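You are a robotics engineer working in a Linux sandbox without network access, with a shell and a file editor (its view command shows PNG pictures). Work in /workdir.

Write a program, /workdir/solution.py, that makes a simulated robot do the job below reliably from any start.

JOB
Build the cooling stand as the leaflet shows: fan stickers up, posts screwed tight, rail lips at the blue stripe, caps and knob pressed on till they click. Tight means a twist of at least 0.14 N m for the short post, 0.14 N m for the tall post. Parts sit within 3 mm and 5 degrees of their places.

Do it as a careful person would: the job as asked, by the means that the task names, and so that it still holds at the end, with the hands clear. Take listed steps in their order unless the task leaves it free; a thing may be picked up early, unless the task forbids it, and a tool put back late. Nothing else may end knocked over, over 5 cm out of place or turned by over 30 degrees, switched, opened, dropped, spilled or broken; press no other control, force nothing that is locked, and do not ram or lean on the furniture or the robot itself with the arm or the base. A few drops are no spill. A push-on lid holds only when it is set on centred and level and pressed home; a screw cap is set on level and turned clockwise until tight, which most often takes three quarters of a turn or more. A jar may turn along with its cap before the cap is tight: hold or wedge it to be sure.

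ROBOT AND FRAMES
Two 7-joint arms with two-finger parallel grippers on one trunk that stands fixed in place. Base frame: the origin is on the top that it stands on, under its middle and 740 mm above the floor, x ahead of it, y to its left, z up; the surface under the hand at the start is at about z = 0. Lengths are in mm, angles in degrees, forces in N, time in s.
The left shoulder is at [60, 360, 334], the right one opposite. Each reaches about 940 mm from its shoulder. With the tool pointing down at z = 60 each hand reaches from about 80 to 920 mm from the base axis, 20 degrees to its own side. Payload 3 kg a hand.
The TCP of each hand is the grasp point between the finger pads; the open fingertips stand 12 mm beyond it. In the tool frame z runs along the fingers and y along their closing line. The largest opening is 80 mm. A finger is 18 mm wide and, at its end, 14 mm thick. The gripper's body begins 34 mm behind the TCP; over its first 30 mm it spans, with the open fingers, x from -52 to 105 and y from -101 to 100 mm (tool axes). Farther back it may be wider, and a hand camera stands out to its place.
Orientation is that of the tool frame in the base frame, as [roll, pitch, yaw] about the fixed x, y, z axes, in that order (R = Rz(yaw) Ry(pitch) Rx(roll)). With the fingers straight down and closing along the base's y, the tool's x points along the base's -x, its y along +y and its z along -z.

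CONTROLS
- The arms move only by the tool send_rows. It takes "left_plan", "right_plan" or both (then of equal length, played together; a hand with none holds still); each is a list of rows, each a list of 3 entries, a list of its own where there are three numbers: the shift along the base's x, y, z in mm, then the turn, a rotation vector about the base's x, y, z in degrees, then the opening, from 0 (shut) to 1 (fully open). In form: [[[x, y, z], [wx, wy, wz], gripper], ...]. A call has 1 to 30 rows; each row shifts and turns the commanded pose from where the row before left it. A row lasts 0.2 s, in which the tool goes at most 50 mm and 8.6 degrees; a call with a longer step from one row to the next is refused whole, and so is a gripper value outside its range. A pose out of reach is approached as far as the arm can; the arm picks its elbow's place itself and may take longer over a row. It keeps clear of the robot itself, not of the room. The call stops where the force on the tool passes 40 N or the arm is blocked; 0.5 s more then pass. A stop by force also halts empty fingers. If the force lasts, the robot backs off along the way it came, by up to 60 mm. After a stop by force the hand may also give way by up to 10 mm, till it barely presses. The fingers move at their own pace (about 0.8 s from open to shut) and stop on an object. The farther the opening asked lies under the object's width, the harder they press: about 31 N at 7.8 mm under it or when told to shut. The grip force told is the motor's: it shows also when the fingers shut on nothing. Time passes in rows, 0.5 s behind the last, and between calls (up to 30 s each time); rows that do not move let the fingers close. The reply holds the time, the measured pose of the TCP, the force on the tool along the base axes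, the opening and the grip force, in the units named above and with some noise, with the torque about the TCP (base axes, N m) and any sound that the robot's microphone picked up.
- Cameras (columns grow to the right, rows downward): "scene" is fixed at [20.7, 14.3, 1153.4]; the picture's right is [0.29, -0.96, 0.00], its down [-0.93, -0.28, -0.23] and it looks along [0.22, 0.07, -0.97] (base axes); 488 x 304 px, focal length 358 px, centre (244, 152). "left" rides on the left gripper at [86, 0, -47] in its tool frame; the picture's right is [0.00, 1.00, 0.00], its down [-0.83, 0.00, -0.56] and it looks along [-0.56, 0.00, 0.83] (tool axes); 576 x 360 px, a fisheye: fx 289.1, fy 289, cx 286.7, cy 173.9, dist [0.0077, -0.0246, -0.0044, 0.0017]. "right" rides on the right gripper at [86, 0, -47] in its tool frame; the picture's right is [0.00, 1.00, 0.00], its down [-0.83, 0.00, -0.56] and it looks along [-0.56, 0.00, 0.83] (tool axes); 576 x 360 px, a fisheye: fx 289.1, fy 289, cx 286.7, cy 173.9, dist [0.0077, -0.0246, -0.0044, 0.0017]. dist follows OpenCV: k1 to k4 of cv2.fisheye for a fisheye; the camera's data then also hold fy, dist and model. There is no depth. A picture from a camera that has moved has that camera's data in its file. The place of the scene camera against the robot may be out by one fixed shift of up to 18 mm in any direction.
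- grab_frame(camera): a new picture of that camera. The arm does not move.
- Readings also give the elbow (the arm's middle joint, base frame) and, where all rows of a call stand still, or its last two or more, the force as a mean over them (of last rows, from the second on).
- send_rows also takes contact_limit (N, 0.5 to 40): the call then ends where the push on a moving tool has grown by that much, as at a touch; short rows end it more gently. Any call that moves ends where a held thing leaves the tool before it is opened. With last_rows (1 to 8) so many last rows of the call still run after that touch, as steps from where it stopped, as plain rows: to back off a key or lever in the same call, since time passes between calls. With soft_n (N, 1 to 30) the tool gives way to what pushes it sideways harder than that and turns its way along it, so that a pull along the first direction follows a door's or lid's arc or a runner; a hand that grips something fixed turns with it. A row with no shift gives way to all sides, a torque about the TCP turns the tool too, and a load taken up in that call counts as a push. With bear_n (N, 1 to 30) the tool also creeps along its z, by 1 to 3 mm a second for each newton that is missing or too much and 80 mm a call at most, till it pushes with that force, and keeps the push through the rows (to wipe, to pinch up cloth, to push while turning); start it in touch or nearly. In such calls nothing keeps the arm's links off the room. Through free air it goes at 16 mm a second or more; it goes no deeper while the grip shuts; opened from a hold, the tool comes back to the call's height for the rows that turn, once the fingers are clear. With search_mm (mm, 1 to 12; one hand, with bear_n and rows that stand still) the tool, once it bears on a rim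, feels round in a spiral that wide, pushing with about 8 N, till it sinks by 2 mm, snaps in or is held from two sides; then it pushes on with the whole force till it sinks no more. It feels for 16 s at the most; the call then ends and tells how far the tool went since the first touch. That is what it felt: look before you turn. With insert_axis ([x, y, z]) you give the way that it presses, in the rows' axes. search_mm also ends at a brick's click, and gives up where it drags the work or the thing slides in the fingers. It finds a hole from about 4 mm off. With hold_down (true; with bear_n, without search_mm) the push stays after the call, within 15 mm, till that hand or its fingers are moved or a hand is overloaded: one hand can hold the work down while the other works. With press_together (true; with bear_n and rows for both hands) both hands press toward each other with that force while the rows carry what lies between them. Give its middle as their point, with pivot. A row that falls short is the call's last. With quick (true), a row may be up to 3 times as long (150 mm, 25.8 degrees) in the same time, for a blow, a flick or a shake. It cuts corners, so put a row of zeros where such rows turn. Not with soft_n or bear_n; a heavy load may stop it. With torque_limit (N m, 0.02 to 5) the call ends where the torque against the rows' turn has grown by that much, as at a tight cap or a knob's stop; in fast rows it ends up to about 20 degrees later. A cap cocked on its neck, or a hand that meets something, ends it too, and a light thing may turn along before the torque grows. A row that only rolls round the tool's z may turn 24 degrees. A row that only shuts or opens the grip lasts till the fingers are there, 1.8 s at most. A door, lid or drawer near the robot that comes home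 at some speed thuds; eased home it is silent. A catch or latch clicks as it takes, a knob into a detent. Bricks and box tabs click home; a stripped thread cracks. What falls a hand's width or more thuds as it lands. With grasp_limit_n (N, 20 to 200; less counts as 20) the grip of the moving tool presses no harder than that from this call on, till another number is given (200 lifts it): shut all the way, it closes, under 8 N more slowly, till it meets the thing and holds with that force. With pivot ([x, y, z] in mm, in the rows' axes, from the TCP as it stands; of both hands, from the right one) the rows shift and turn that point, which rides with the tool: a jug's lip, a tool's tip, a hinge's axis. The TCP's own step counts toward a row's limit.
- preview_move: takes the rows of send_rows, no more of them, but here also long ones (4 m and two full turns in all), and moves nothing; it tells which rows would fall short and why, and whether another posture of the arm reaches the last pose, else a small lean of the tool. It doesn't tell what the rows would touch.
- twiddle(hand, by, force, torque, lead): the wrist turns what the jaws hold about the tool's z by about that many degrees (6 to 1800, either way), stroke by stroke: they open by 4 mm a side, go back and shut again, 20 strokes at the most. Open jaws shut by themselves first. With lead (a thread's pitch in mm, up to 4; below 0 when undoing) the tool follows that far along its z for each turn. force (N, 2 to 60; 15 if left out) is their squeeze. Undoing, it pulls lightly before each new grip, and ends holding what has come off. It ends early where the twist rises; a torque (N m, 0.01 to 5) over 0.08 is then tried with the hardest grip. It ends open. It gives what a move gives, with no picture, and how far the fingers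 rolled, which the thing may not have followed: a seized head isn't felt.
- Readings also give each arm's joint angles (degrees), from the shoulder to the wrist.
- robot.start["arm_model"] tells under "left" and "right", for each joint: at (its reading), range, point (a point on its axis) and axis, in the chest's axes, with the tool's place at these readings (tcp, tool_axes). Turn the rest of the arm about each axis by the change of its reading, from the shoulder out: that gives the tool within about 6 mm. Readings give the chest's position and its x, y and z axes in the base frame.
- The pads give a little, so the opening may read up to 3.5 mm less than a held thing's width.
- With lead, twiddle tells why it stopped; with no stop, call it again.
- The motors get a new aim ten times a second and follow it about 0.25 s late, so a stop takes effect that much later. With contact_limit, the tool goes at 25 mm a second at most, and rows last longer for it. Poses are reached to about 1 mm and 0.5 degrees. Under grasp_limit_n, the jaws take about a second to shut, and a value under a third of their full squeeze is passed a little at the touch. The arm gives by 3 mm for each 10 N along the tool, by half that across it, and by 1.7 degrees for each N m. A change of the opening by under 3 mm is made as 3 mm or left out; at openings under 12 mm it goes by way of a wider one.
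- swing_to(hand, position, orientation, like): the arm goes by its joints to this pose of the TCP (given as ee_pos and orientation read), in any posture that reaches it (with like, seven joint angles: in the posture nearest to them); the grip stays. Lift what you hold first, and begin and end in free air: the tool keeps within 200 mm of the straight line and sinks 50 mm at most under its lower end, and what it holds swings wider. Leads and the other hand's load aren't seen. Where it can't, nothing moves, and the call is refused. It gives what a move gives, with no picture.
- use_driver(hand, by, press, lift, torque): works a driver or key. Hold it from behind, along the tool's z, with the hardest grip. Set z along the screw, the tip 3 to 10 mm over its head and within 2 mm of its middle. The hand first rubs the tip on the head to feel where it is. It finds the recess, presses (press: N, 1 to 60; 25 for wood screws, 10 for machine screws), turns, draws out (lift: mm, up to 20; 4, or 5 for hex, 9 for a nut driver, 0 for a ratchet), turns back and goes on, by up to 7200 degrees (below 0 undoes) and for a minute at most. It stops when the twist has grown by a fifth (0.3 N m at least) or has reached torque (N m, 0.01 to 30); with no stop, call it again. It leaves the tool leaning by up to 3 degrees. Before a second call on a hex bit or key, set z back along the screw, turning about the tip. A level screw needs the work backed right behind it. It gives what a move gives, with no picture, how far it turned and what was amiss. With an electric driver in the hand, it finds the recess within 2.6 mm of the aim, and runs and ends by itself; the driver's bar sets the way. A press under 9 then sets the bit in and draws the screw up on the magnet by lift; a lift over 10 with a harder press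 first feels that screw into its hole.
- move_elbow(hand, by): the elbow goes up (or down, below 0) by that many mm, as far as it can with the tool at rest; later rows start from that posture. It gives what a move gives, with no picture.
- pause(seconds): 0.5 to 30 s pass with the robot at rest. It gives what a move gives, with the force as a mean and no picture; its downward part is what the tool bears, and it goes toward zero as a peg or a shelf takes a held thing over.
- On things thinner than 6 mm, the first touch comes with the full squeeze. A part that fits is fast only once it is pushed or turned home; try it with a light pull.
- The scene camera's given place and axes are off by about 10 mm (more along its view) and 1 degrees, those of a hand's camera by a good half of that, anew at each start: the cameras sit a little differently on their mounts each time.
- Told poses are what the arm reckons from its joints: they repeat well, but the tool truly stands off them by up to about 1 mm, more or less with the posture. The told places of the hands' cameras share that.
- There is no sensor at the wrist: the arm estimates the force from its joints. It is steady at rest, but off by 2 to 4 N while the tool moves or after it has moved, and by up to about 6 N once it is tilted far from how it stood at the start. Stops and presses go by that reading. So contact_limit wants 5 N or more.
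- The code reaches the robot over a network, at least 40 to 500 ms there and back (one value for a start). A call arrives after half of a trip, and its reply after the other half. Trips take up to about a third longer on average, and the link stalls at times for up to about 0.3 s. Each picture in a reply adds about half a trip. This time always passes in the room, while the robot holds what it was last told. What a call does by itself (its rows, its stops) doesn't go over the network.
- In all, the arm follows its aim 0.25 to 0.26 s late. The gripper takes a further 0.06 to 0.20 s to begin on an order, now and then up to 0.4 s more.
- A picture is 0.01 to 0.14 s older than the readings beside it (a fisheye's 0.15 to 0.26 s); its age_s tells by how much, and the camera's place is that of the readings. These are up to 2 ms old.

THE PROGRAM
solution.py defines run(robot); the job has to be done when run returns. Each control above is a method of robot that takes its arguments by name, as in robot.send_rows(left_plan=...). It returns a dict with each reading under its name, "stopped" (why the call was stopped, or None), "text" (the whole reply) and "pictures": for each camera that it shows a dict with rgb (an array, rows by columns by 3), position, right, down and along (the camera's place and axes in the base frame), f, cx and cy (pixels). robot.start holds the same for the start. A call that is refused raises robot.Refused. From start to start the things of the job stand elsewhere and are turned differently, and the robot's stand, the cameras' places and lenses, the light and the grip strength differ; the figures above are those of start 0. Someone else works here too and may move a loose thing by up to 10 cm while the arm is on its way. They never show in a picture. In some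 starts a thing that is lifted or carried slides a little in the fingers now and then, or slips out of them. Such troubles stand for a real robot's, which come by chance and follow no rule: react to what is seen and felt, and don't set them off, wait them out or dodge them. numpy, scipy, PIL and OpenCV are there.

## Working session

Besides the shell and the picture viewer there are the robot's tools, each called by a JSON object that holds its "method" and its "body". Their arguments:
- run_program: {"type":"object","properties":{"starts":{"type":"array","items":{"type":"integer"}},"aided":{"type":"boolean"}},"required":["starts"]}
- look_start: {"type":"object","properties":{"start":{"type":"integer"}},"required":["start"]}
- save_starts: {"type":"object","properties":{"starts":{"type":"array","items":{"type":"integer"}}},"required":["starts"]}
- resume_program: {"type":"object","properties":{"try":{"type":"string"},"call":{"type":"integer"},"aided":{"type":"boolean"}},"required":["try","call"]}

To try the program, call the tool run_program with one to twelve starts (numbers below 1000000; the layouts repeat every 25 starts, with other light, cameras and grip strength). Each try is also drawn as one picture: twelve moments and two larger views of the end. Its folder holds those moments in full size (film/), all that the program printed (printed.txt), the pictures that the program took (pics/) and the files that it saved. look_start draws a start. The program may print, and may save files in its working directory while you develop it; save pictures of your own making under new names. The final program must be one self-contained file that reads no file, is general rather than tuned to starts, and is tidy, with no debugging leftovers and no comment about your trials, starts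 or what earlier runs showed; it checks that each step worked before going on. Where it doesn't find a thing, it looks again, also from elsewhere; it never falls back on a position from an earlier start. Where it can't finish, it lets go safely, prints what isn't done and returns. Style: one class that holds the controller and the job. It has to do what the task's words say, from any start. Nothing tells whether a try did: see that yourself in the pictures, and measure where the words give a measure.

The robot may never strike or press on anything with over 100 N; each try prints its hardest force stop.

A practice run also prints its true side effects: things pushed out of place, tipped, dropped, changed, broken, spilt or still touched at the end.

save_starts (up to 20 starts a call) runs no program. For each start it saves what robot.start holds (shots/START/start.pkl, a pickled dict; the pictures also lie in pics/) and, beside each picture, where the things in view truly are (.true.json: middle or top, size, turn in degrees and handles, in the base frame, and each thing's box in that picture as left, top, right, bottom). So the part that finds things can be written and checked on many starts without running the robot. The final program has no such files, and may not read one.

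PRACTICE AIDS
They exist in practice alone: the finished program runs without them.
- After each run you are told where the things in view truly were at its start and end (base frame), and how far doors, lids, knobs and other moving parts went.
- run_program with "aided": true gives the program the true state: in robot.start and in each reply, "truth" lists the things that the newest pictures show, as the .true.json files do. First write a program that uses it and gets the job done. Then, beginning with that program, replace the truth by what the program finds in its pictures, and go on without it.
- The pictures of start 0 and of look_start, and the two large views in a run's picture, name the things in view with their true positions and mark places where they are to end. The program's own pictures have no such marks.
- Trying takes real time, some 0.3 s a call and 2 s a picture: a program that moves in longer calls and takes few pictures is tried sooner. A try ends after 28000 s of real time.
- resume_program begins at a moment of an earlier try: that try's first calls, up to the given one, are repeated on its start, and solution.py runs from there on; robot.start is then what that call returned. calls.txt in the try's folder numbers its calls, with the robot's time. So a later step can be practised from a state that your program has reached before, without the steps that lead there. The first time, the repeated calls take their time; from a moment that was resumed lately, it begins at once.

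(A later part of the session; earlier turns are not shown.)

```bash
cd /workdir && cat src/g_handling.py
```

```text
    # ------------------------------------------------------------------------------------------ handling parts

    def come_over(self, hand, tool, lift=HOVER, later=()):
        """Travels to the posture from which the hand comes straight down to a pose."""
        track = self.reach(hand, [backed(tool, lift), tool])[1]
        try:
            if track is None:
                raise RuntimeError(f'the {hand} hand does not reach its place')
            self.travel(hand, track, later)
            if not self.allows(hand, self.rows_to(hand, tool, 10)):
                raise RuntimeError(f'the {hand} hand cannot come down')
        except RuntimeError:
            self.shunned.append((hand, tool))
            raise
        self.free_air[hand] = self.pose(hand)[2, 3]

    def reach_round(self, hand, tool):
        """Comes down to a pose with the fingers round a part. Tells whether nothing was in the way."""
        self.glide(hand, backed(tool, self.pose(hand)[2, 3] - tool[2, 3]))
        return self.lower(hand, backed(tool, 3), 4) < 2 and self.lower(hand, tool, 1.5) < 2

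    def shut_on(self, hand, part, grip, slack=0.0):
        """Shuts the fingers on a part. With slack, it may turn between them till it is narrower by that much."""
        self.grip(hand, 0)
        if not -3 - slack < self.opening(hand) + 1 - span(part.model, grip) < 3:
            self.lose(part, 'is not between the fingers')

    def close_in(self, move, opening):
        """Comes over a loose part, looks where it lies, and comes down to it with the fingers at some opening."""
        hand, part, grip = move.hand, move.part, move.grip
        self.grip(hand, opening or 80)
        self.come_over(hand, part.pose @ grip, later=move.track)
        fit = fit_pose([self.look(hand)], part.model, part.pose, planar(part.model, part.pose, 3),
                       blockers=self.things([part]))
        if fit.count > 12:
            if fit.score < 0.25 and fit.share < 0.6:
                self.lose(part, 'is no longer where it was', [FAR])
            part.pose = fit.pose
        if not opening:
            self.grip(hand, 0)
        if not self.reach_round(hand, part.pose @ grip):
            self.shunned.append((hand, part.pose @ grip))
            self.lose(part, 'could not be reached round')

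    def shove(self, move):
        """Pushes a part with the shut fingertips."""
        hand, part = move.hand, move.part
        self.close_in(move, 0)
        tool = self.pose(hand)
        for shift in (1.4 * move.push.lead, move.push.shift):
            self.lower(hand, nudged(tool, shift), 3)
        part.pose = nudged(part.pose, (self.pose(hand) - tool)[:3, 3] - move.push.lead)
        self.forget(part)
        self.glide(hand, nudged(self.pose(hand), -move.push.shift / 12))
        self.rise(hand)

    def roll(self, move):
        """Takes a rail by its top and rolls it on its edge. Loosened, the fingers then nudge it over."""
        hand, rail = move.hand, move.part
        self.close_in(move, span(rail.model, move.grip) + 2 * FINGER_ROOM)
        self.shut_on(hand, rail, move.grip)
        edge = tipping_edge(rail.pose)
        rail.pose = altered(rail.pose, (0, 0, 0, 0, 0, 90), edge)
        self.forget(rail)
        self.send(hand, self.rows_round(hand, edge, ROLL), contact_limit=15)
        self.grip(hand, self.opening(hand) + 7)
        self.lower(hand, nudged(self.pose(hand), 9 * edge[:3, 0]), 2)
        self.rise(hand)

    def pick_up(self, move):
        hand, part, grip = move.hand, move.part, move.grip
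        width = span(part.model, grip)
        self.close_in(move, width + 2 * FINGER_ROOM)
        self.shut_on(hand, part, grip, width - part.model.size[part.model.size < width + 1].max())
        part.grasp, part.width = inv(self.pose(hand)) @ part.pose, self.opening(hand)
        part.grasp[1, 3] = inv(grip)[1, 3]
        self.held[hand], part.move, part.failures = part, move, 0
        self.rise(hand)

    def find_in_hand(self, hand, view):
        """Measures how the held part sits in the fingers, for it may have slid. Tells whether it was seen there."""
        part, fits = self.held[hand], []
        for slide in (0, 5, 10):
            pose = raised(view.tool @ part.grasp, -slide)
            pivot = nudged(view.tool, middle(part.model, pose) - view.tool[:3, 3])
            fits.append(fit_pose([view], part.model, pose, (2.5, 0.5, 2.5, 0.4, 3, 0.4), pivot))
            if fits[0].share > 0.75:
                break
        fit = max(fits, key=lambda fit: fit.share)
        if fit.share > 0.5:
            part.grasp = inv(view.tool) @ fit.pose
        return fit.share > 0.5

    def find_seat(self, seat, view, load=()):
        """Finds the plate afresh in a close picture, and gives its pose as it appears round the seat."""
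        pivot = frame(carry(self.plate, (*seat.pose[:2, 3], PLATE_TOP)))
        others = [solid for part in self.parts if part.seated for solid in placed(part.model.solids, part.pose)]
        fit = fit_pose([view], MODELS['plate'], self.plate, (2, 2, 0.7, 0.05, 0.05, 0.6), pivot, others + list(load))
        if fit.share < 0.45:
            self.surveyed = False
            raise RuntimeError('the plate is no longer where it was')
        self.place_plate(frame((*fit.pose[:2, 3], 0), heading(fit.pose[:, 0])))
        return fit.pose

    def let_go(self, hand):
        """Opens the fingers a little and draws the hand up."""
        self.held[hand] = None
        if not self.jaws[hand]:
            self.grip(hand, self.opening(hand) + 1 + 2 * FINGER_ROOM)
        self.rise(hand)

    def set_down(self, move):
        """Sets the held part down on the table. How it came to rest has to be seen afterwards."""
        hand, part = move.hand, move.part
        self.come_over(hand, release_pose(move.rest, move.grip) @ move.grip)
        seen = self.find_in_hand(hand, self.look(hand))
        tool = release_pose(move.rest, inv(part.grasp)) @ inv(part.grasp)
        self.glide(hand, raised(tool, self.pose(hand)[2, 3] - tool[2, 3]))
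        above = self.lower(hand, raised(tool, 6), 4 if seen else 2) + 6
        if (above if above > 8 else self.lower(hand, raised(tool, -0.7), 1.2)) > (5 if seen else 25):
            self.taken_spots.append(move.rest[:2, 3])
            raise RuntimeError(f'something is in the way of setting the {part.kind} down')
        part.pose = settled(part.model, move.rest)
        self.forget(part)
        self.let_go(hand)

    def rake(self, move):
        """Slides a part over the table with the held rail, and puts the rail back."""
        hand, rail, push = move.hand, move.part, move.push
        self.come_over(hand, push.pose @ move.grip)
        self.shunned.append((hand, push.pose @ move.grip))
        if not self.find_in_hand(hand, self.look(hand)):
            raise RuntimeError(f'the {rail.kind} is out of place in the fingers')
        tool = push.pose @ inv(rail.grasp)
        if not self.reach_round(hand, tool):
            raise RuntimeError(f'the {rail.kind} does not get behind the {push.part.kind}')
        self.lower(hand, nudged(tool, push.shift), 4)
        push.part.pose = nudged(push.part.pose, (self.pose(hand) - tool)[:3, 3] - push.lead)
        self.glide(hand, nudged(self.pose(hand), -push.shift / 12))
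        self.rise(hand)
        self.set_down(move)
        self.forget(push.part)

    def thread_on(self, move):
        """Lowers the held part onto its pins, stud or pegs."""
        hand, part, seat = move.hand, move.part, move.seat
        self.come_over(hand, self.plate @ move.end @ move.grip, seat.lift)
        view = self.look(hand)
        if not self.find_in_hand(hand, view):
            raise RuntimeError(f'the {part.kind} is out of place in the fingers')
        plate = self.find_seat(seat, view, placed(part.model.solids, view.tool @ part.grasp))
        home = plate @ move.end @ inv(part.grasp)
        self.glide(hand, raised(home, seat.lift))
        if self.lower(hand, raised(home, seat.depth + 2.5), 4) > 3:
            raise RuntimeError(f'the {part.kind} met something over its place')
        self.glide(hand, raised(home, seat.depth + 2), 3)
        self.clicked = False
        if self.lower(hand, raised(home, -1), 1.3) - 1 > seat.proud:
            self.send(hand, STILL * 10, bear_n=28 if seat.pressed else 10, search_mm=4, insert_axis=DOWN)
            below = raised(self.pose(hand), home[2, 3] - 1 - self.pose(hand)[2, 3])
            if not self.clicked and self.lower(hand, below, 1.3) - 1 > seat.proud:
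                raise RuntimeError(f'the {part.kind} would not go onto its place')
        self.occupy(seat, part, move.end)

    def occupy(self, seat, part, end):
        part.pose, part.seated, seat.part, seat.end = self.plate @ end, True, part, end
        seat.done = not seat.pressed and not seat.screwed

    def check_seat(self, hand, seat, proud):
        """Looks whether the part sits in its seat, no higher than given."""
        view, part = self.look(hand), seat.part
        pose = self.find_seat(seat, view) @ inv(self.plate) @ part.pose
        fit = fit_pose([view], part.model, pose, (1, 1, 2, 0.5, 0.5, 0.5), blockers=self.things([part]))
        if fit.share < 0.35 or norm(fit.x[:2]) > 3 or fit.x[2] > proud:
            self.lose(part, 'is not in its place')

    def seat_part(self, move):
        """Puts the held part in its seat; presses a cap or the knob home, and starts a post on its thread."""
        hand, part, seat = move.hand, move.part, move.seat
        self.thread_on(move)
        if seat.pressed:
            seat.done = self.press(hand)
        if seat.screwed:
            axis = frame((self.pose(hand) @ part.grasp)[:3, 3])
            self.stroke(hand, axis, self.turning_room(hand, part, axis, -1, 60))
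        self.let_go(hand)
        if not (seat.pressed and seat.done):
            self.check_seat(hand, seat, seat.proud + 1)

    def press(self, hand):
        """Presses straight down till a click is heard."""
        for force in (24, 30):
            if not self.clicked:
                self.send(hand, STILL * 8, bear_n=force, insert_axis=DOWN)
        return self.clicked

    def press_home(self, seat):
        """Presses a cap or the knob with the shut fingertips, till it clicks or is felt to be home already."""
        part, take = seat.part, self.seat_grip(seat.part, seat)
        grip = raised(take.grip, part.model.size[2] + 12 - take.grip[2, 3])
        self.grip(take.hand, 0)
        self.come_over(take.hand, self.plate @ seat.pose @ grip)
        tool = self.find_seat(seat, self.look(take.hand)) @ seat.pose @ grip
        self.clicked = False
        self.lower(take.hand, raised(tool, 14), 4)
        self.lower(take.hand, raised(tool, -2), 1.3)
        seat.done = self.press(take.hand) or abs(self.pose(take.hand)[2, 3] - tool[2, 3]) < 1
        self.rise(take.hand)
        if not seat.done:
            self.shunned.append((take.hand, tool))
            self.check_seat(take.hand, seat, seat.proud)

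    def turning_room(self, hand, part, axis, side, most):
        """How far the hand can turn round a post's axis, in one direction."""
        tool, joints, angle = self.pose(hand), self.joints(hand), 0
        shape = np.vstack([HAND_BODY, finger_points(part.model.size[0] + 2 * FINGER_ROOM)])
        while angle < most:
            pose = altered(tool, (0, 0, 0, 0, 0, side * (angle + 15)), axis)
            options = postures(hand, pose, self.limits)
            if not len(options):
                break
            nearest = options[norm(options - joints, axis=1).argmin()]
            gap = self.hand_gap(hand, carry(pose, shape[:, :3])[None], shape[:, 3], self.joints(OTHER[hand]), [part])
            if norm(nearest - joints) > 45 or gap[0] < 1 or self.strain(hand, nearest[None])[0] > 14:
                break
            joints, angle = nearest, angle + 15
        while angle and not self.allows(hand, self.rows_round(hand, axis, side * angle)):
            angle -= 15
        return angle

    def rows_round(self, hand, axis, angle, goal=None):
        """Rows that turn the hand round an axis, and that end at a goal if one is given."""
        poses = [altered(self.pose(hand), (0, 0, 0, 0, 0, part), axis)
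                 for part in np.linspace(0, angle, int(np.ceil(abs(angle) / 7.5)) + 1)]
        poses += [] if goal is None else [goal]
        return [difference(*pair) for pair in zip(poses, poses[1:])] + STILL

    def stroke(self, hand, axis, angle):
        """Turns the post in the fingers clockwise, opens them, and gives the twist that it bore at the end."""
        if not self.send(hand, self.rows_round(hand, axis, -angle), torque_limit=0.25):
            self.send(hand, self.rows_round(hand, axis, -4))
        loaded, self.held[hand] = self.now[hand + '_torque'][2], None
        self.grip(hand, self.opening(hand) + 1 + 2 * FINGER_ROOM)
        return loaded - self.now[hand + '_torque'][2]

    def screw_tight(self, seat):
        """Turns a post that stands on its stud, stroke by stroke, till several in a row have met the twist asked."""
        part, take = seat.part, self.seat_grip(seat.part, seat)
        hand, grip = take.hand, raised(take.grip, 2)
        self.grip(hand, part.model.size[0] + 2 * FINGER_ROOM)
        self.come_over(hand, self.plate @ seat.pose @ grip, seat.lift)
        axis = self.find_seat(seat, self.look(hand)) @ seat.pose
        if not self.reach_round(hand, axis @ grip):
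            self.lose(part, 'could not be reached round')
        ahead = self.turning_room(hand, part, axis, -1, 120)
        behind = self.turning_room(hand, part, axis, 1, 120 - ahead)
        if ahead + behind < 15:
            self.shunned.append((hand, axis @ grip))
            raise RuntimeError(f'there is no room to turn the {part.kind}')
        start, twists, turned = altered(axis, (0, 0, 0, 0, 0, behind)) @ grip, [0.0] * 8, 0
        while not seat.done and turned < 2400 and len(twists) < 150:
            back = difference(self.pose(hand), start)[1][2]
            self.send(hand, self.rows_round(hand, axis, back, start))
            self.shut_on(hand, part, grip)
            twists.append(self.stroke(hand, axis, ahead + behind))
            turned += back
            clearly_tight = min(twists[-3:]) > TIGHT and np.mean(twists[-3:]) > TIGHT + 0.04
            seat.done = clearly_tight or np.mean(twists[-8:]) > TIGHT
        self.let_go(hand)
        self.check_seat(hand, seat, 2)
```

```bash
cd /workdir && cat src/h_job.py src/e_seeing.py
```

```text
    # ------------------------------------------------------------------------------------------ the job

    def holder(self):
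        return next((hand for hand in HANDS if self.held[hand]), None)

    def put_down(self, hand):
        """Lowers the held part onto whatever is below it, and lets go."""
        part, pose = self.held[hand], self.pose(hand)
        self.free_air[hand] = pose[2, 3]
        self.lower(hand, raised(pose, headroom(tilt_of(pose)) - pose[2, 3]), 3)
        part.pose = self.pose(hand) @ part.grasp
        self.forget(part)
        self.let_go(hand)

    def advance(self, seat):
        """Does the one thing that is needed next for a seat."""
        hand = self.holder()
        if hand:
            move = self.onward(hand, seat if self.surveyed else None)
            return move.action(move) if move else self.put_down(hand)
        if self.lost and self.surveyed:
            return self.seek(self.lost.pop(0))
        if not self.surveyed or (self.missing(seat.kind) and not seat.part):
            return self.survey()
        if seat.part:
            return self.screw_tight(seat) if seat.screwed else self.press_home(seat)
        move = self.next_move(seat)
        if move.action not in (self.shove, self.roll):
            self.pick_up(move)
        return move.action(move)

    def back_off(self):
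        """After a trouble, lifts what is held and not yet seated, and lets go of anything else."""
        for hand in HANDS:
            if self.held[hand] and not self.held[hand].seated:
                self.rise(hand)
            else:
                self.let_go(hand)

    def attempt(self, action, *arguments):
        """Tells whether an action went without trouble."""
        try:
            action(*arguments)
        except (RuntimeError, ValueError, self.robot.Refused) as trouble:
            print(trouble)
            return False
        return True

    def build(self):
        """Works through the seats in the leaflet's order, and at the end takes the hands clear."""
        for seat in self.seats:
            self.shunned = []
            for _ in range(STEPS):
                if not seat.done and not self.attempt(self.advance, seat):
                    self.attempt(self.back_off) or self.attempt(self.back_off)
            if not seat.done:
                break
        if self.holder():
            self.attempt(self.put_down, self.holder())
        for hand in HANDS:
            self.attempt(self.follow, hand, parked(hand, np.array([600, 0])))
        left = [seat.kind for seat in self.seats if not seat.done]
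        print('Not done: ' + ', '.join(left) if left else 'The stand is built.')


def run(robot):
    StandBuilder(robot).build()

    # ------------------------------------------------------------------------------------------ finding things

    def look(self, hand):
        """A picture from a hand's camera at rest, with the camera's pose and what stands in its way."""
        self.send(hand, STILL)
        picture = self.robot.grab_frame(camera=hand)['pictures'][hand]
        told = frame(picture['position'])
        told[:3, :3] = np.array([picture['right'], picture['down'], picture['along']]).T
        tool = told @ inv(self.lens.setdefault(hand, inv(self.pose(hand)) @ told))
        blockers = placed(finger_solids(self.opening(hand)), tool) + CAMERA_STAND + ARM_BASE['left'] + ARM_BASE['right']
        for arm in HANDS:
            points = arm_points(arm_frames(arm, self.joints(arm)))
            blockers += [rod(2 * r, z - r, z + r, x, y) for (x, y, z), r in zip(points, ARM_RADII) if z < told[2, 3]]
        blockers += placed([box(150, 206, -110, 12, 30)], self.pose(OTHER[hand]))
        view = Record(rgb=picture['rgb'].astype(np.float32), focal=np.array([picture['f'], picture['fy']]),
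                      centre=np.array([picture['cx'], picture['cy']]), dist=list(picture['dist']), told=told,
                      camera=told @ self.mount.get(hand, np.eye(4)), tool=tool, blockers=blockers)
        if hand not in self.tint:
            self.tint[hand] = table_tint(view)
        view.tint = self.tint[hand]
        view.colours, view.gradients = colour_maps(view.rgb, view.tint), gradients(view.rgb)
        return view

    def look_at(self, hand, target, yaws, tilt, away):
        """A list with one picture of the target, or with none if the arm cannot get there."""
        return [self.look(hand)] if self.visit(hand, [viewpoint(target, yaw, tilt, away) for yaw in yaws]) else []

    def find_plate(self, views):
        """The plate is a grey slab with table round it and a blue stripe along one side."""
        colours, plate = top_view(views, PLATE_TOP), MODELS['plate']
        seated = [solid for seat in self.seats if seat.part for solid in placed(seat.part.model.solids, seat.pose)]

        def match(pose):
            inside = stencil(plate.solids, pose)
            rim = stencil(plate.solids, pose, 24) - stencil(plate.solids, pose, 6)
            stripe = stencil([box(200, 14, 0, 1, 0, -89)], pose)
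            return (mean_under(colours['green'], rim) + mean_under(colours['grey'] + colours['black'], inside)
                    + 0.5 * mean_under(colours['blue'], stripe))

        score, pose = best_places([frame(yaw=yaw) for yaw in range(0, 360, 4)], match, 1, 0)[0]
        if score < 1.3:
            raise RuntimeError('the plate was not found')
        return max((fit_pose(views, plate, way, (4, 4, 0, 0, 0, 1.5), blockers=placed(seated, way))
                    for way in (pose, pose @ frame(yaw=180))), key=lambda fit: fit.share).pose

    def calibrate(self, hand, views):
        """Works out how the hand's camera really sits on its mount, from pictures of the plate from several sides."""
        plate, spread = MODELS['plate'], np.array([10, 10, 0, 0, 0, 3, 6, 6, 8, 1, 1, 1.0])
        start, side = self.find_plate(views), 1 if hand == 'right' else -1
        self.place_plate(start)
        for yaw, tilt, away in ((0, 0, 230), (60, 25, 260), (120, 0, 230), (180, 0, 230), (-60, 0, 230)):
            views = views + self.look_at(hand, carry(start, (0, 0, PLATE_TOP)), side * yaw + np.array([0, -20, 20]),
                                         tilt, away)
        marks = []
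        for view in views:
            fit = fit_pose([view], plate, start, (12, 12, 6, 0.5, 0.5, 1.5))
            if fit.share > 0.45 and fit.count > 250:
                points = seen_edges(view, view.camera, plate, fit.pose, ())[::10, 0]
                marks.append((view, points, project(view, carry(inv(view.camera) @ fit.pose, points))))

        def scene(x, view):
            return altered(view.told, x[6:]), altered(start, x[:6])

        def misses(x):
            return np.concatenate([(project(view, carry(np.linalg.solve(*scene(x * spread, view)), points))
                                    - pixels).ravel() for view, points, pixels in marks] + [x])

        rough = least_squares(misses, 0 * spread, loss='cauchy', f_scale=2).x * spread
        fit = fit_edges(views, plate, lambda x, view: scene(rough + x, view), spread, reaches=(5, 4, 3, 2, 2))
        if fit.share < 0.55 or fit.doubt[6:9].max() > 1:
            raise RuntimeError(f'the {hand} camera could not be calibrated')
        self.mount[hand] = altered(np.eye(4), (rough + fit.x)[6:])
        for view in views:
            view.camera = view.told @ self.mount[hand]
        return views

    def place_plate(self, pose):
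        """Notes where the plate is; what is seated on it goes with it."""
        self.plate = pose
        for seat in self.seats:
            if seat.part:
                seat.part.pose = pose @ seat.end

    def find_table(self, views):
        """The table's two ends, as far as it has been seen. A wall stands just beyond the right one."""
        table = MAP_CORNER[1] + MAP_STEP * np.flatnonzero(top_view(views, 0)['green'][130:260].mean(0) > 0.6)
        self.edges = min([*table, *LEAST_EDGES]), max([*table, *LEAST_EDGES])

    def find_leaflet(self, views):
        """The leaflet is known by its front edge, with table before it and beside it."""
        green = top_view(views, 0)['green']

        def match(pose):
            front, sheet = stencil([box(420, 24, 0, 1, 0, -14)], pose), stencil([box(420, 40, 0, 1, 0, 22)], pose)
            sides = stencil([box(26, 30, 0, 1, x, 10) for x in (-226, 226)], pose)
            return (mean_under(green, front) + mean_under(green, sides)) / 2 - mean_under(green, sheet)

        score, pose = best_places([frame(yaw=yaw) for yaw in range(-134, -45, 2)], match, 1, 0)[0]
        if score > 0.6:
            self.leaflet = pose

    def floor_under(self, spot):
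        """The height of whatever a loose part would lie on there."""
        solids = self.things([part for part in self.parts if not part.seated])
        return max([0.0] + [pose[2, 3] + half[2] for pose, half, is_round in solids if half[0] > 14
                            and distance([(pose, half, is_round)], np.array([[*spot[:2], pose[2, 3]]]))[0] < 0])

    def guesses(self, kind, colours, count):
        """Poses in which a part of this kind would explain a patch of colour that no known part explains."""
        model = MODELS[kind]
        known = [solid for part in self.parts if set(part.model.colours) & set(model.colours)
                 for solid in placed(part.model.solids, part.pose)]
        known += placed([box(440, 400, 0, 1, 0, 200)], self.leaflet) if self.leaflet is not None else []
        known += placed(MODELS['plate'].solids, self.plate) if 'grey' in model.colours else []
        ends = TABLE_FRONT + 10, TABLE_BACK - 5
        table = box(np.ptp(ends), np.ptp(self.edges), 0, 1, np.mean(ends), np.mean(self.edges))
        colour = sum(colours[name] for name in model.colours) * cover([table]) * (1 - cover(known, 3))

        def match(pose):
            rim = stencil(model.solids, pose, 8) - stencil(model.solids, pose, 2)
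            return mean_under(colour, stencil(model.solids, pose)) - mean_under(colour + colours['black'] / 4, rim)

        for poses in resting_poses(kind):
            for score, pose in best_places(poses, match, count, model.size.min() + 4):
                centre = middle(model, pose)
                for floor in {self.floor_under(centre), 12 * (kind == 'guard')} if score > 0.2 else ():
                    yield resting(model, pose, floor)
                    if len(model.solids) > 1 and not (model.round and upright(pose)):
                        yield resting(model, altered(pose, (0, 0, 0, 0, 0, 180), frame(centre)), floor)

    def missing(self, kind):
        return sum(seat.kind == kind for seat in self.seats) - sum(part.kind == kind for part in self.parts)

    def find_parts(self, views):
        """Finds the parts that are not known, large ones first, so that small ones are not seen in them."""
        colours = top_view(views, 12)
        for kind in ('lipped rail', 'plain rail', 'fan', 'guard', 'tall post', 'short post', 'knob', 'cap'):
            model, wanted = MODELS[kind], self.missing(kind)
            fits = []
            for pose in self.guesses(kind, colours, wanted + 2) if wanted else ():
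                near = sorted((view for view in views if in_sight(view, carry(pose, model.body))[1].mean() > 0.3),
                              key=lambda view: norm((view.camera - pose)[:3, 3]))[:4]
                fits.append(fit_pose(near, model, pose, planar(model, pose, 3), blockers=self.things()))
                fits[-1].pose = right_way_up(near, model, fits[-1].pose)
            for fit in sorted(fits, key=lambda fit: -fit.score):
                others = [solid for part in self.parts for solid in placed(part.model.solids, part.pose)]
                if wanted and fit.score > 0.25 and distance(others, carry(fit.pose, model.body)).min() > 0:
                    self.parts.append(Record(kind=kind, model=model, pose=fit.pose, seated=False))
                    wanted -= 1
        raised_guards = [part.pose[:3, 3] for part in self.parts if part.kind == 'guard' and 6 < part.pose[2, 3] < 18]
        if len(raised_guards) > 1 and not self.clutter:
            one, other = max(itertools.combinations(raised_guards, 2), key=lambda pair: norm(pair[0] - pair[1]))
            bar = frame((one + other) / 2, heading(one - other))
            self.clutter = placed([box(norm(one - other) + 110, 34, -12, 0)], bar)

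    def survey(self):
        """Looks over the whole table with both hands and finds the plate, the furniture and the loose parts."""
        views, shift = [], SURVEY_SHIFTS[self.surveys % len(SURVEY_SHIFTS)]
        self.surveys += 1
        for hand in HANDS:
            self.grip(hand, 80)
            own = []
            for x, y in np.add(SURVEY[hand], shift):
                own += self.look_at(hand, (x, max(y, self.edges[0] + 100), 0), [0], 34, 420)
                if own and self.leaflet is None:
                    self.find_table(views + own)
            views += own if hand in self.mount else self.calibrate(hand, own)
        self.place_plate(self.find_plate(views))
        self.find_table(views)
        self.find_leaflet(views)
        self.find_parts(views)
        for kind in filter(self.missing, MODELS):
            spot = middle(MODELS[kind], self.search(views, kind, np.zeros(3), 1000)[0])
            self.lost.append(Record(kind=kind, spot=spot, reaches=[FAR]))
        self.surveyed = True

    def look_round(self, spot, away):
        """Pictures of a spot from above and from several sides."""
        views, sides = [], [(0, 34, 30), (0, -5, 0), (95, -5, 0), (180, -5, 0), (-95, -5, 0)]
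        for hand, farther in itertools.product(sorted(HANDS, key=lambda hand: self.pose(hand)[2, 3]), (0, 70)):
            if len(views) < 4 + bool(farther):
                self.grip(hand, 80)
                for yaw, tilt, back in list(sides):
                    own = self.look_at(hand, spot, yaw + np.array([0, -30, 30]), tilt, away + back + farther)
                    views, sides = views + own, [side for side in sides if not own or side != (yaw, tilt, back)]
        return views

    def search(self, views, kind, spot, reach):
        """The most likely pose of a part that is not known, within some reach of a spot, and its rating."""
        model, known, found = MODELS[kind], self.things() + self.room()[2::2], []
        for view in views:
            add_evidence(view, model, self.plate, known)
        low = np.maximum(spot[:2] - reach, (TABLE_FRONT, self.edges[0]))
        high = np.minimum(spot[:2] + reach, (TABLE_BACK, self.edges[1]))
        while len(found) < 2 and all(rating < 2 for _, rating in found):
            found.append(recognise(views, model, known, low, np.maximum(high, low + 20), self.chance))
        return max(found, key=lambda one: one[1])

    def seek(self, lost):
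        """Looks for a part round the spot where it was last seen, and then closely at what was found."""
        model, close = MODELS[lost.kind], lost.reaches[0] == NEAR
        spot = lost.spot if close else np.r_[lost.spot[:2], self.floor_under(lost.spot) + 10]
        views = self.look_round(spot, 140 + model.size.max() / 3 if close else 230) if self.missing(lost.kind) else []
        if len(views) < 2:
            return
        pose, rating = self.search(views, lost.kind, spot, lost.reaches[0])
        spins = np.degrees(1 / np.maximum(np.roll(model.size, 1), np.roll(model.size, 2)))
        fit = fit_pose(views, model, pose, (1, 1, 1, *spins), pose @ model.solids[0][0], self.things())
        if close and rating > 1.1 and fit.share > 0.5:
            pose = levelled(model, fit.pose) if lean_of(model, fit.pose) < 2 * spins[0] else fit.pose
            self.admit(Record(kind=lost.kind, model=model, pose=right_way_up(views, model, pose), seated=False))
        elif not close and rating > 0.5:
            self.lost.insert(0, Record(kind=lost.kind, spot=middle(model, fit.pose), reaches=[NEAR]))
        elif lost.reaches[1:]:
            self.lost.insert(0, Record(kind=lost.kind, spot=spot, reaches=lost.reaches[1:]))

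    def admit(self, part):
        """Notes a part that was found again. It may have fallen into a seat."""
        self.parts.append(part)
        for seat, angle in itertools.product(self.seats, part.model.turns):
            end = seat.pose @ frame(yaw=angle)
            off = carry(inv(self.plate @ end) @ part.pose, part.model.hull) - part.model.hull
            aside, above = norm(off[:, :2], axis=1).max(), np.abs(off[:, 2]).max()
            fits = aside < 2.5 + 1.5 * part.model.round and above < seat.proud
            if fits and seat.kind == part.kind and not seat.part and not part.seated:
                self.occupy(seat, part, end)
```

```bash
cd /workdir && cat src/d_motion.py
```

```text
# ---------------------------------------------------------------------------------------------------- the controller

class StandBuilder:
    """Drives both arms, keeps track of where things are, and builds the stand.

    A step that does not work raises RuntimeError; `build` then backs off and goes on from what is known by then.
    """

    def __init__(self, robot):
        self.robot = robot
        self.now = dict(robot.start)
        self.limits = np.array(robot.start['arm_model']['right']['range'])
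        self.jaws = dict.fromkeys(HANDS, 1.0)
        self.held = dict.fromkeys(HANDS)
        self.free_air = dict.fromkeys(HANDS, 0.0)       # the height from which each hand last came straight down
        self.lens, self.mount = {}, {}                  # each camera's told place in its hand, and how far that is off
        self.tint = {}                                  # the table's colour as each camera sees it
        self.plate = self.leaflet = None
        self.edges = LEAST_EDGES
        self.seats = seats()
        self.parts, self.clutter = [], []
        self.lost = []                                  # where parts were last seen that have to be looked for
        self.surveys, self.surveyed = 0, False
        self.clicked = False
        self.stances = {}                               # what `stance` has worked out since things last moved
        self.shunned, self.taken_spots = [], []         # tool poses and spots on the table that gave trouble
        self.chance = np.random.default_rng(0)

    # ------------------------------------------------------------------------------------------ readings and rows

    def pose(self, hand):
        roll, pitch, yaw = self.now[hand + '_orientation']
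        return frame(self.now[hand + '_ee_pos'], yaw, pitch, roll)

    def joints(self, hand):
        return np.array(self.now[hand + '_joint angles'])

    def opening(self, hand):
        return self.now[hand + '_gripper_width']

    def note(self, reply):
        """Takes in the robot's reply to a move. Tells whether the move ran to its end."""
        self.now = reply
        self.clicked |= 'snap' in reply['text'].partition('heard')[2].partition('\n')[0]
        for hand, part in self.held.items():
            if part and (self.opening(hand) < part.width - 6 or 'left the tool' in reply['text']):
                self.held[hand], part.pose = None, self.pose(hand) @ part.grasp
                self.lose(part, f'slipped out of the {hand} hand', [FAR])
        return not reply['stopped'] and 'out of reach' not in reply['text']

    def lose(self, part, why, reaches=(NEAR, FAR)):
        """Gives up the present step, since the part has to be looked for."""
        self.forget(part, reaches)
        raise RuntimeError(f'the {part.kind} {why}')

    def forget(self, part, reaches=(NEAR, FAR)):
        """Notes that a part has to be looked for, within each of the reaches in turn."""
        self.parts = [other for other in self.parts if other is not part]
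        self.lost.append(Record(kind=part.kind, spot=middle(part.model, part.pose), reaches=reaches))
        for seat in self.seats:
            if seat.part is part:
                seat.part, seat.done = None, False

    def plan(self, hand, rows):
        return {hand + '_plan': [[shift.tolist(), spin.tolist(), self.jaws[hand]] for shift, spin in rows]}

    def send(self, hand, rows, **options):
        """Plays rows of (shift, spin). Tells whether nothing stopped them."""
        return all(self.note(self.robot.send_rows(**self.plan(hand, rows[i:i + 30]), **options))
                   for i in range(0, len(rows), 30))

    def rows_to(self, hand, goal, step):
        shift, spin = difference(self.pose(hand), goal)
        count = int(max(1, np.ceil(norm(shift) / step), np.ceil(norm(spin) / 8)))
        return [(shift / count, spin / count)] * count

    def glide(self, hand, goal, tries=1):
        """Goes straight to a pose through free air, and corrects while the measured pose is off."""
        for _ in range(tries):
            if not self.send(hand, self.rows_to(hand, goal, 20) + STILL):
                raise RuntimeError(f'the {hand} hand was held up')
            if norm((goal - self.pose(hand))[:2, 3]) < 0.45:
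                return

    def lower(self, hand, goal, step):
        """Feels its way down to a pose. Gives the height by which the hand stays above it."""
        for _ in range(3):
            before = self.pose(hand)[2, 3]
            if self.send(hand, self.rows_to(hand, goal, step) + STILL, contact_limit=10):
                break
            if before - self.pose(hand)[2, 3] < 1.5:
                break
        return self.pose(hand)[2, 3] - goal[2, 3]

    def rise(self, hand):
        """Draws the hand back up into free air."""
        pose, way = self.pose(hand), raised if self.held[hand] else backed
        height, self.free_air[hand] = self.free_air[hand] - pose[2, 3], 0
        if height > 5:
            self.send(hand, self.rows_to(hand, way(pose, height), 15) + STILL)

    def allows(self, hand, rows):
        """Whether the robot can play the rows in full."""
        return 'fall short' not in self.robot.preview_move(**self.plan(hand, rows))['text']

    def grip(self, hand, width):
        self.jaws[hand] = float(np.clip(width / 80, 0, 1))
        self.send(hand, STILL)

    # ------------------------------------------------------------------------------------------ keeping clear

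    def room(self):
        """The walls and the leaflet. Until the leaflet is found, the whole back of the table counts as taken."""
        walls = [box(3000, 200, 0, 2000, 0, self.edges[0] - 100), box(200, 3000, 0, 2000, TABLE_BACK + 95)]
        if self.leaflet is not None:
            return walls + placed(LEAFLET_BULK, self.leaflet)
        return walls + [solid for y in (-400, 0, 400) for solid in placed(LEAFLET_BULK, frame((470, y, 0), -90))]

    def fixtures(self):
        return self.room() + CAMERA_STAND + ARM_BASE['left'] + ARM_BASE['right']

    def things(self, without=()):
        """The plate and the parts that are not in a hand."""
        solids = [solid for part in self.parts if not any(part is other for other in (*without, *self.held.values()))
                  for solid in placed(part.model.solids, part.pose)]
        if self.plate is not None:
            solids += placed(MODELS['plate'].solids + PLATE_PARTS, self.plate)
        return solids + self.clutter

    def arm_gap(self, hand, links, other_joints):
        """How far the arm's links stay from the room, from the robot and from the things on the table."""
        points = arm_points(links)
        far = ARM_LINKS >= 3
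        heights = points[..., 2] - ARM_RADII
        gaps = [(distance(self.room() + CAMERA_STAND + ARM_BASE[OTHER[hand]], points) - ARM_RADII).min(-1),
                (distance(ARM_BASE[hand], points[:, far]) - ARM_RADII[far]).min(-1), heights.min(-1) - 30,
                (distance([BASE_COLUMNS[hand == 'left']], points) - ARM_RADII).min(-1) - 22,
                sphere_gap(points, ARM_RADII, *arm_spheres(OTHER[hand], other_joints)) - 10]
        if heights.min() < 140:
            gaps.append((distance(self.things(), points[:, far]) - ARM_RADII[far]).min(-1))
        return np.minimum.reduce(gaps)

    def self_gap(self, links, shape):
        """How far the wrist, the hand and its load stay from the shoulder and the upper arm."""
        points = arm_points(links)
        outer = np.concatenate([points[:, -5:], on_link(links[-1], shape)], axis=1)
        inner = ARM_LINKS <= 1
        gaps = norm(outer[:, :, None] - points[:, None, inner], axis=-1) - ARM_RADII[inner]
        return (gaps.min(2) - np.r_[ARM_RADII[-5:] + (22, 22, 0, 0, 0), shape[:, 3]]).min(1) - 8

    def fixed_gap(self, points, radii, without=()):
        """How far spheres stay from the things, the room and the robot's bases, which bulge out over their feet."""
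        bulge = np.where(radii > 4, radii + 28, 22 * ramp(points[..., 2], 15, 60))
        return np.minimum.reduce([distance(self.things(without), points) - radii,
                                  distance(BASE_COLUMNS, points) - bulge,
                                  distance(self.fixtures(), points) - radii - 4]).min(-1)

    def hand_gap(self, hand, points, radii, other_joints, without=()):
        """How far spheres on the hand stay from everything but the table."""
        return np.minimum(self.fixed_gap(points, radii, without),
                          sphere_gap(points, radii, *arm_spheres(OTHER[hand], other_joints)) - 10)

    def strain(self, hand, joints):
        """What speaks against each posture: joints near their ends, an elbow swung out, a singular arm, little room."""
        links = arm_frames(hand, joints)
        gap = np.minimum(self.arm_gap(hand, links, parked(OTHER[hand], links[-1][0][0])),
                         self.self_gap(links, HAND_BODY[-7:]))
        spare = np.minimum(joints - self.limits[:, 0], self.limits[:, 1] - joints)
        jacobian = np.stack([np.c_[np.cross(axes[..., 2], links[-1][0] - origin) / 300, axes[..., 2]]
                             for origin, axes in links[:7]], axis=1)
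        weakest = np.linalg.svd(jacobian, compute_uv=False)[:, -1]
        cost = ((np.maximum(25 - spare, 0) / 12) ** 2).sum(1) + (0.15 / weakest) ** 2 + (joints[:, 2] / 70) ** 2 \
            + (joints[:, 4] / 130) ** 2 + (np.maximum(45 - gap, 0) / 25) ** 2
        return np.where(gap > 5, cost, np.inf)

    def reach(self, hand, poses):
        """The cost of a straight run through the poses, and the postures in which it best begins and ends."""
        first = track = cost = None
        for pose in poses:
            joints = postures(hand, pose, self.limits)
            if not len(joints):
                return np.inf, None
            strain = self.strain(hand, joints)
            if first is None:
                first, track, cost = joints, joints, strain
                continue
            jumps = cdist(track, joints)
            nearest = jumps.argmin(1)
            track, cost = joints[nearest], np.maximum(cost, strain[nearest]) + (jumps.min(1) / 50) ** 4
        best = (cost + norm(first - self.joints(hand), axis=1) / (50 if self.held[hand] else 500)).argmin()
        return (cost[best], np.array([first[best], track[best]])) if cost[best] < 25 else (np.inf, None)

    def way_gaps(self, hand, joints, other=None):
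        """The least gap of arm, hand and load in each of the postures."""
        shape = np.vstack([HAND_BODY, finger_points(self.opening(hand))[::2]])
        part = self.held[hand]
        if part is not None:
            edge = part.model.edges[:, 0]
            load = carry(part.grasp, edge[np.linspace(0, len(edge) - 1, 60).astype(int)])
            shape = np.vstack([shape, np.c_[load, np.full(len(load), 2)]])
        links = arm_frames(hand, joints)
        points, other = on_link(links[-1], shape), self.joints(OTHER[hand]) if other is None else other
        return np.minimum.reduce([self.arm_gap(hand, links, other) + 10, self.self_gap(links, shape) + 10,
                                  self.hand_gap(hand, points, shape[:, 3], other),
                                  (points[..., 2] - shape[:, 3]).min(1) - 10])

    def way_is_clear(self, hand, start, end):
        """Whether a swing of all joints from one posture to another keeps clear; near its ends it may be as tight."""
        joints = np.linspace(start, end, int(np.abs(end - start).max() / 4) + 3)
        gaps, share = self.way_gaps(hand, joints), np.linspace(0, 1, len(joints))
        wanted = np.minimum(22, np.minimum(gaps[0] + 60 * share, gaps[-1] + 60 * (1 - share)) - 6)
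        return bool((gaps >= np.maximum(wanted, min(gaps[0], gaps[-1], 2) - 1)).all())

    def stops(self, hand, start, goal):
        """Postures that a way may pass through: over its ends and its line, drawn back, and scattered between."""
        ends, wishes = [tool_pose(hand, start), tool_pose(hand, goal)], []
        for pose, joints in zip(ends, (start, goal)):
            outward = (pose[:3, 3] - SHOULDER * (MIRROR if hand == 'left' else 1)) * [1, 1, 0]
            shifts = [out * outward / norm(outward) + [0, 0, up]
                      for out, up in ((0, 35), (0, 70), (0, 180), (60, 40), (130, 130), (-110, 110))]
            wishes += [(nudged(pose, shift), joints) for shift in shifts]
        shift, spin = difference(*ends)
        for share, out, up in itertools.product((0.25, 0.5, 0.75), (0, 90), (15, 50)):
            wishes.append((nudged(ends[0], share * shift + [out, 0, up], share * spin), start + share * (goal - start)))
        options = [(postures(hand, pose, self.limits), joints) for pose, joints in wishes]
        stops = [found[norm(found - joints, axis=1).argmin()] for found, joints in options if len(found)]
        drawn = [np.r_[np.clip(mix[0] + mix[2], -20, 50), HOME[1:6], mix[6]] for mix in np.linspace(start, goal, 3)]
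        drawn += [np.r_[end[0], np.clip(end[1], -60, -10), end[2], 125, end[4], 80, end[6]] for end in (start, goal)]
        stops += drawn + [(stop + end) / 2 for stop in drawn for end in (start, goal)]
        yield stops
        chance = np.random.default_rng(0)
        scattered = np.array(stops)[chance.integers(len(stops), size=80)] + chance.normal(0, 20, (80, 7))
        yield stops + list(np.clip(scattered, self.limits[:, 0] + 6, self.limits[:, 1] - 6))

    def route(self, hand, goal):
        """Postures that lead to the goal by clear swings, or None. A part is carried low where there is a choice."""
        start = self.joints(hand)
        if not self.held[hand] and self.way_is_clear(hand, start, goal):
            return [goal]
        wanted = np.clip(self.way_gaps(hand, np.array([start, goal])).min(), 12, 25)
        for stops in self.stops(hand, start, goal):
            stops = np.vstack([start, goal, np.array(stops)[self.way_gaps(hand, np.array(stops)) >= wanted]])
            queue, done = [(0.0, 0.0, [0])], set()
            while queue:
                _, length, way = heapq.heappop(queue)
                if way[-1] in done or (len(way) > 1 and not self.way_is_clear(hand, *stops[way[-2:]])):
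                    continue
                if way[-1] == 1:
                    return stops[way[1:]]
                done.add(way[-1])
                peaks = arm_frames(hand, np.linspace(stops[way[-1]], stops, 5))[-1][0][..., 2].max(0)
                lengths = length + 15 + norm(stops - stops[way[-1]], axis=1) * (np.maximum(peaks / 130, 1) ** 2
                                                                                if self.held[hand] else 1)
                for i in set(range(len(stops))) - done:
                    ahead = 1.3 * norm(stops[i] - goal) + 15 * (i != 1)
                    heapq.heappush(queue, (lengths[i] + ahead, lengths[i], way + [i]))
        return None

    def swing(self, hand, goal, splits=3):
        """Swings to a posture; in halves where the tool would stray or the robot would choose another posture."""
        start, pose = self.joints(hand), tool_pose(hand, goal)
        links = arm_frames(hand, np.linspace(start, goal, 13))
        elbow, wrist, tcp = links[3][0], links[5][0], links[-1][0]
        stray = norm(tcp - np.linspace(tcp[0], tcp[-1], 13), axis=1).max()
        sinks = (tcp[:, 2].min() < min(tcp[0, 2], tcp[-1, 2]) - 30
                 or elbow[-1, 2] < min(elbow[0, 2] - 40, wrist[-1, 2] + 30))
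        if not splits or (stray < 130 and not sinks):
            angles = Rotation.from_matrix(pose[:3, :3]).as_euler('xyz', degrees=True)
            try:
                reply = self.robot.swing_to(hand=hand, position=pose[:3, 3].tolist(), orientation=angles.tolist(),
                                            like=goal.tolist())
            except self.robot.Refused:
                if not splits:
                    return self.glide(hand, pose)
            else:
                if not self.note(reply) or norm(arm_frames(hand, self.joints(hand))[3][0] - elbow[-1]) > 70:
                    raise RuntimeError(f'the {hand} arm did not reach its posture')
                return
        self.swing(hand, (start + goal) / 2, splits - 1)
        self.swing(hand, goal, splits - 1)

    def follow(self, hand, goal):
        way = self.route(hand, goal)
        if way is None:
            raise RuntimeError(f'the {hand} arm finds no clear way')
        for stop in way:
            self.swing(hand, stop)

    def make_way(self, hand, track, later=()):
        """Parks the other arm so that it leaves room for some postures, and if it can for later ones as well."""
        def room(rest, postures):
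            return min(sphere_gap(*arm_spheres(hand, joints), *arm_spheres(other, rest)) for joints in postures)

        other, both = OTHER[hand], [*track, *later]
        rests = [parked(other, tool_pose(hand, joints)[:3, 3]) for joints in both]
        enough = min(room(rests[0], track) - 2, 50)
        rests = [self.joints(other)] * bool(self.pose(other)[2, 3] > 450) + rests
        rest = max((rest for rest in rests if room(rest, track) > enough), key=lambda rest: min(room(rest, both), 50))
        if np.abs(self.joints(other) - rest).max() > 4:
            if self.route(other, rest) is None:
                self.follow(hand, np.r_[WAITING, self.joints(hand)[6]])
            self.follow(other, rest)

    def travel(self, hand, track, later=()):
        """Takes the other arm out of the way, then swings to the first of some postures."""
        self.make_way(hand, track, later)
        self.follow(hand, track[0])

    def visit(self, hand, poses):
        """Travels to the easiest of the poses. Tells whether one could be reached."""
        options = [self.reach(hand, [pose]) for pose in poses]
        for _, track in sorted((option for option in options if option[1] is not None), key=lambda o: o[0]):
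            if self.way_gaps(hand, track, parked(OTHER[hand], tool_pose(hand, track[0])[:3, 3]))[0] > 15:
                try:
                    self.travel(hand, track)
                    return True
                except RuntimeError:
                    continue
        return False
```

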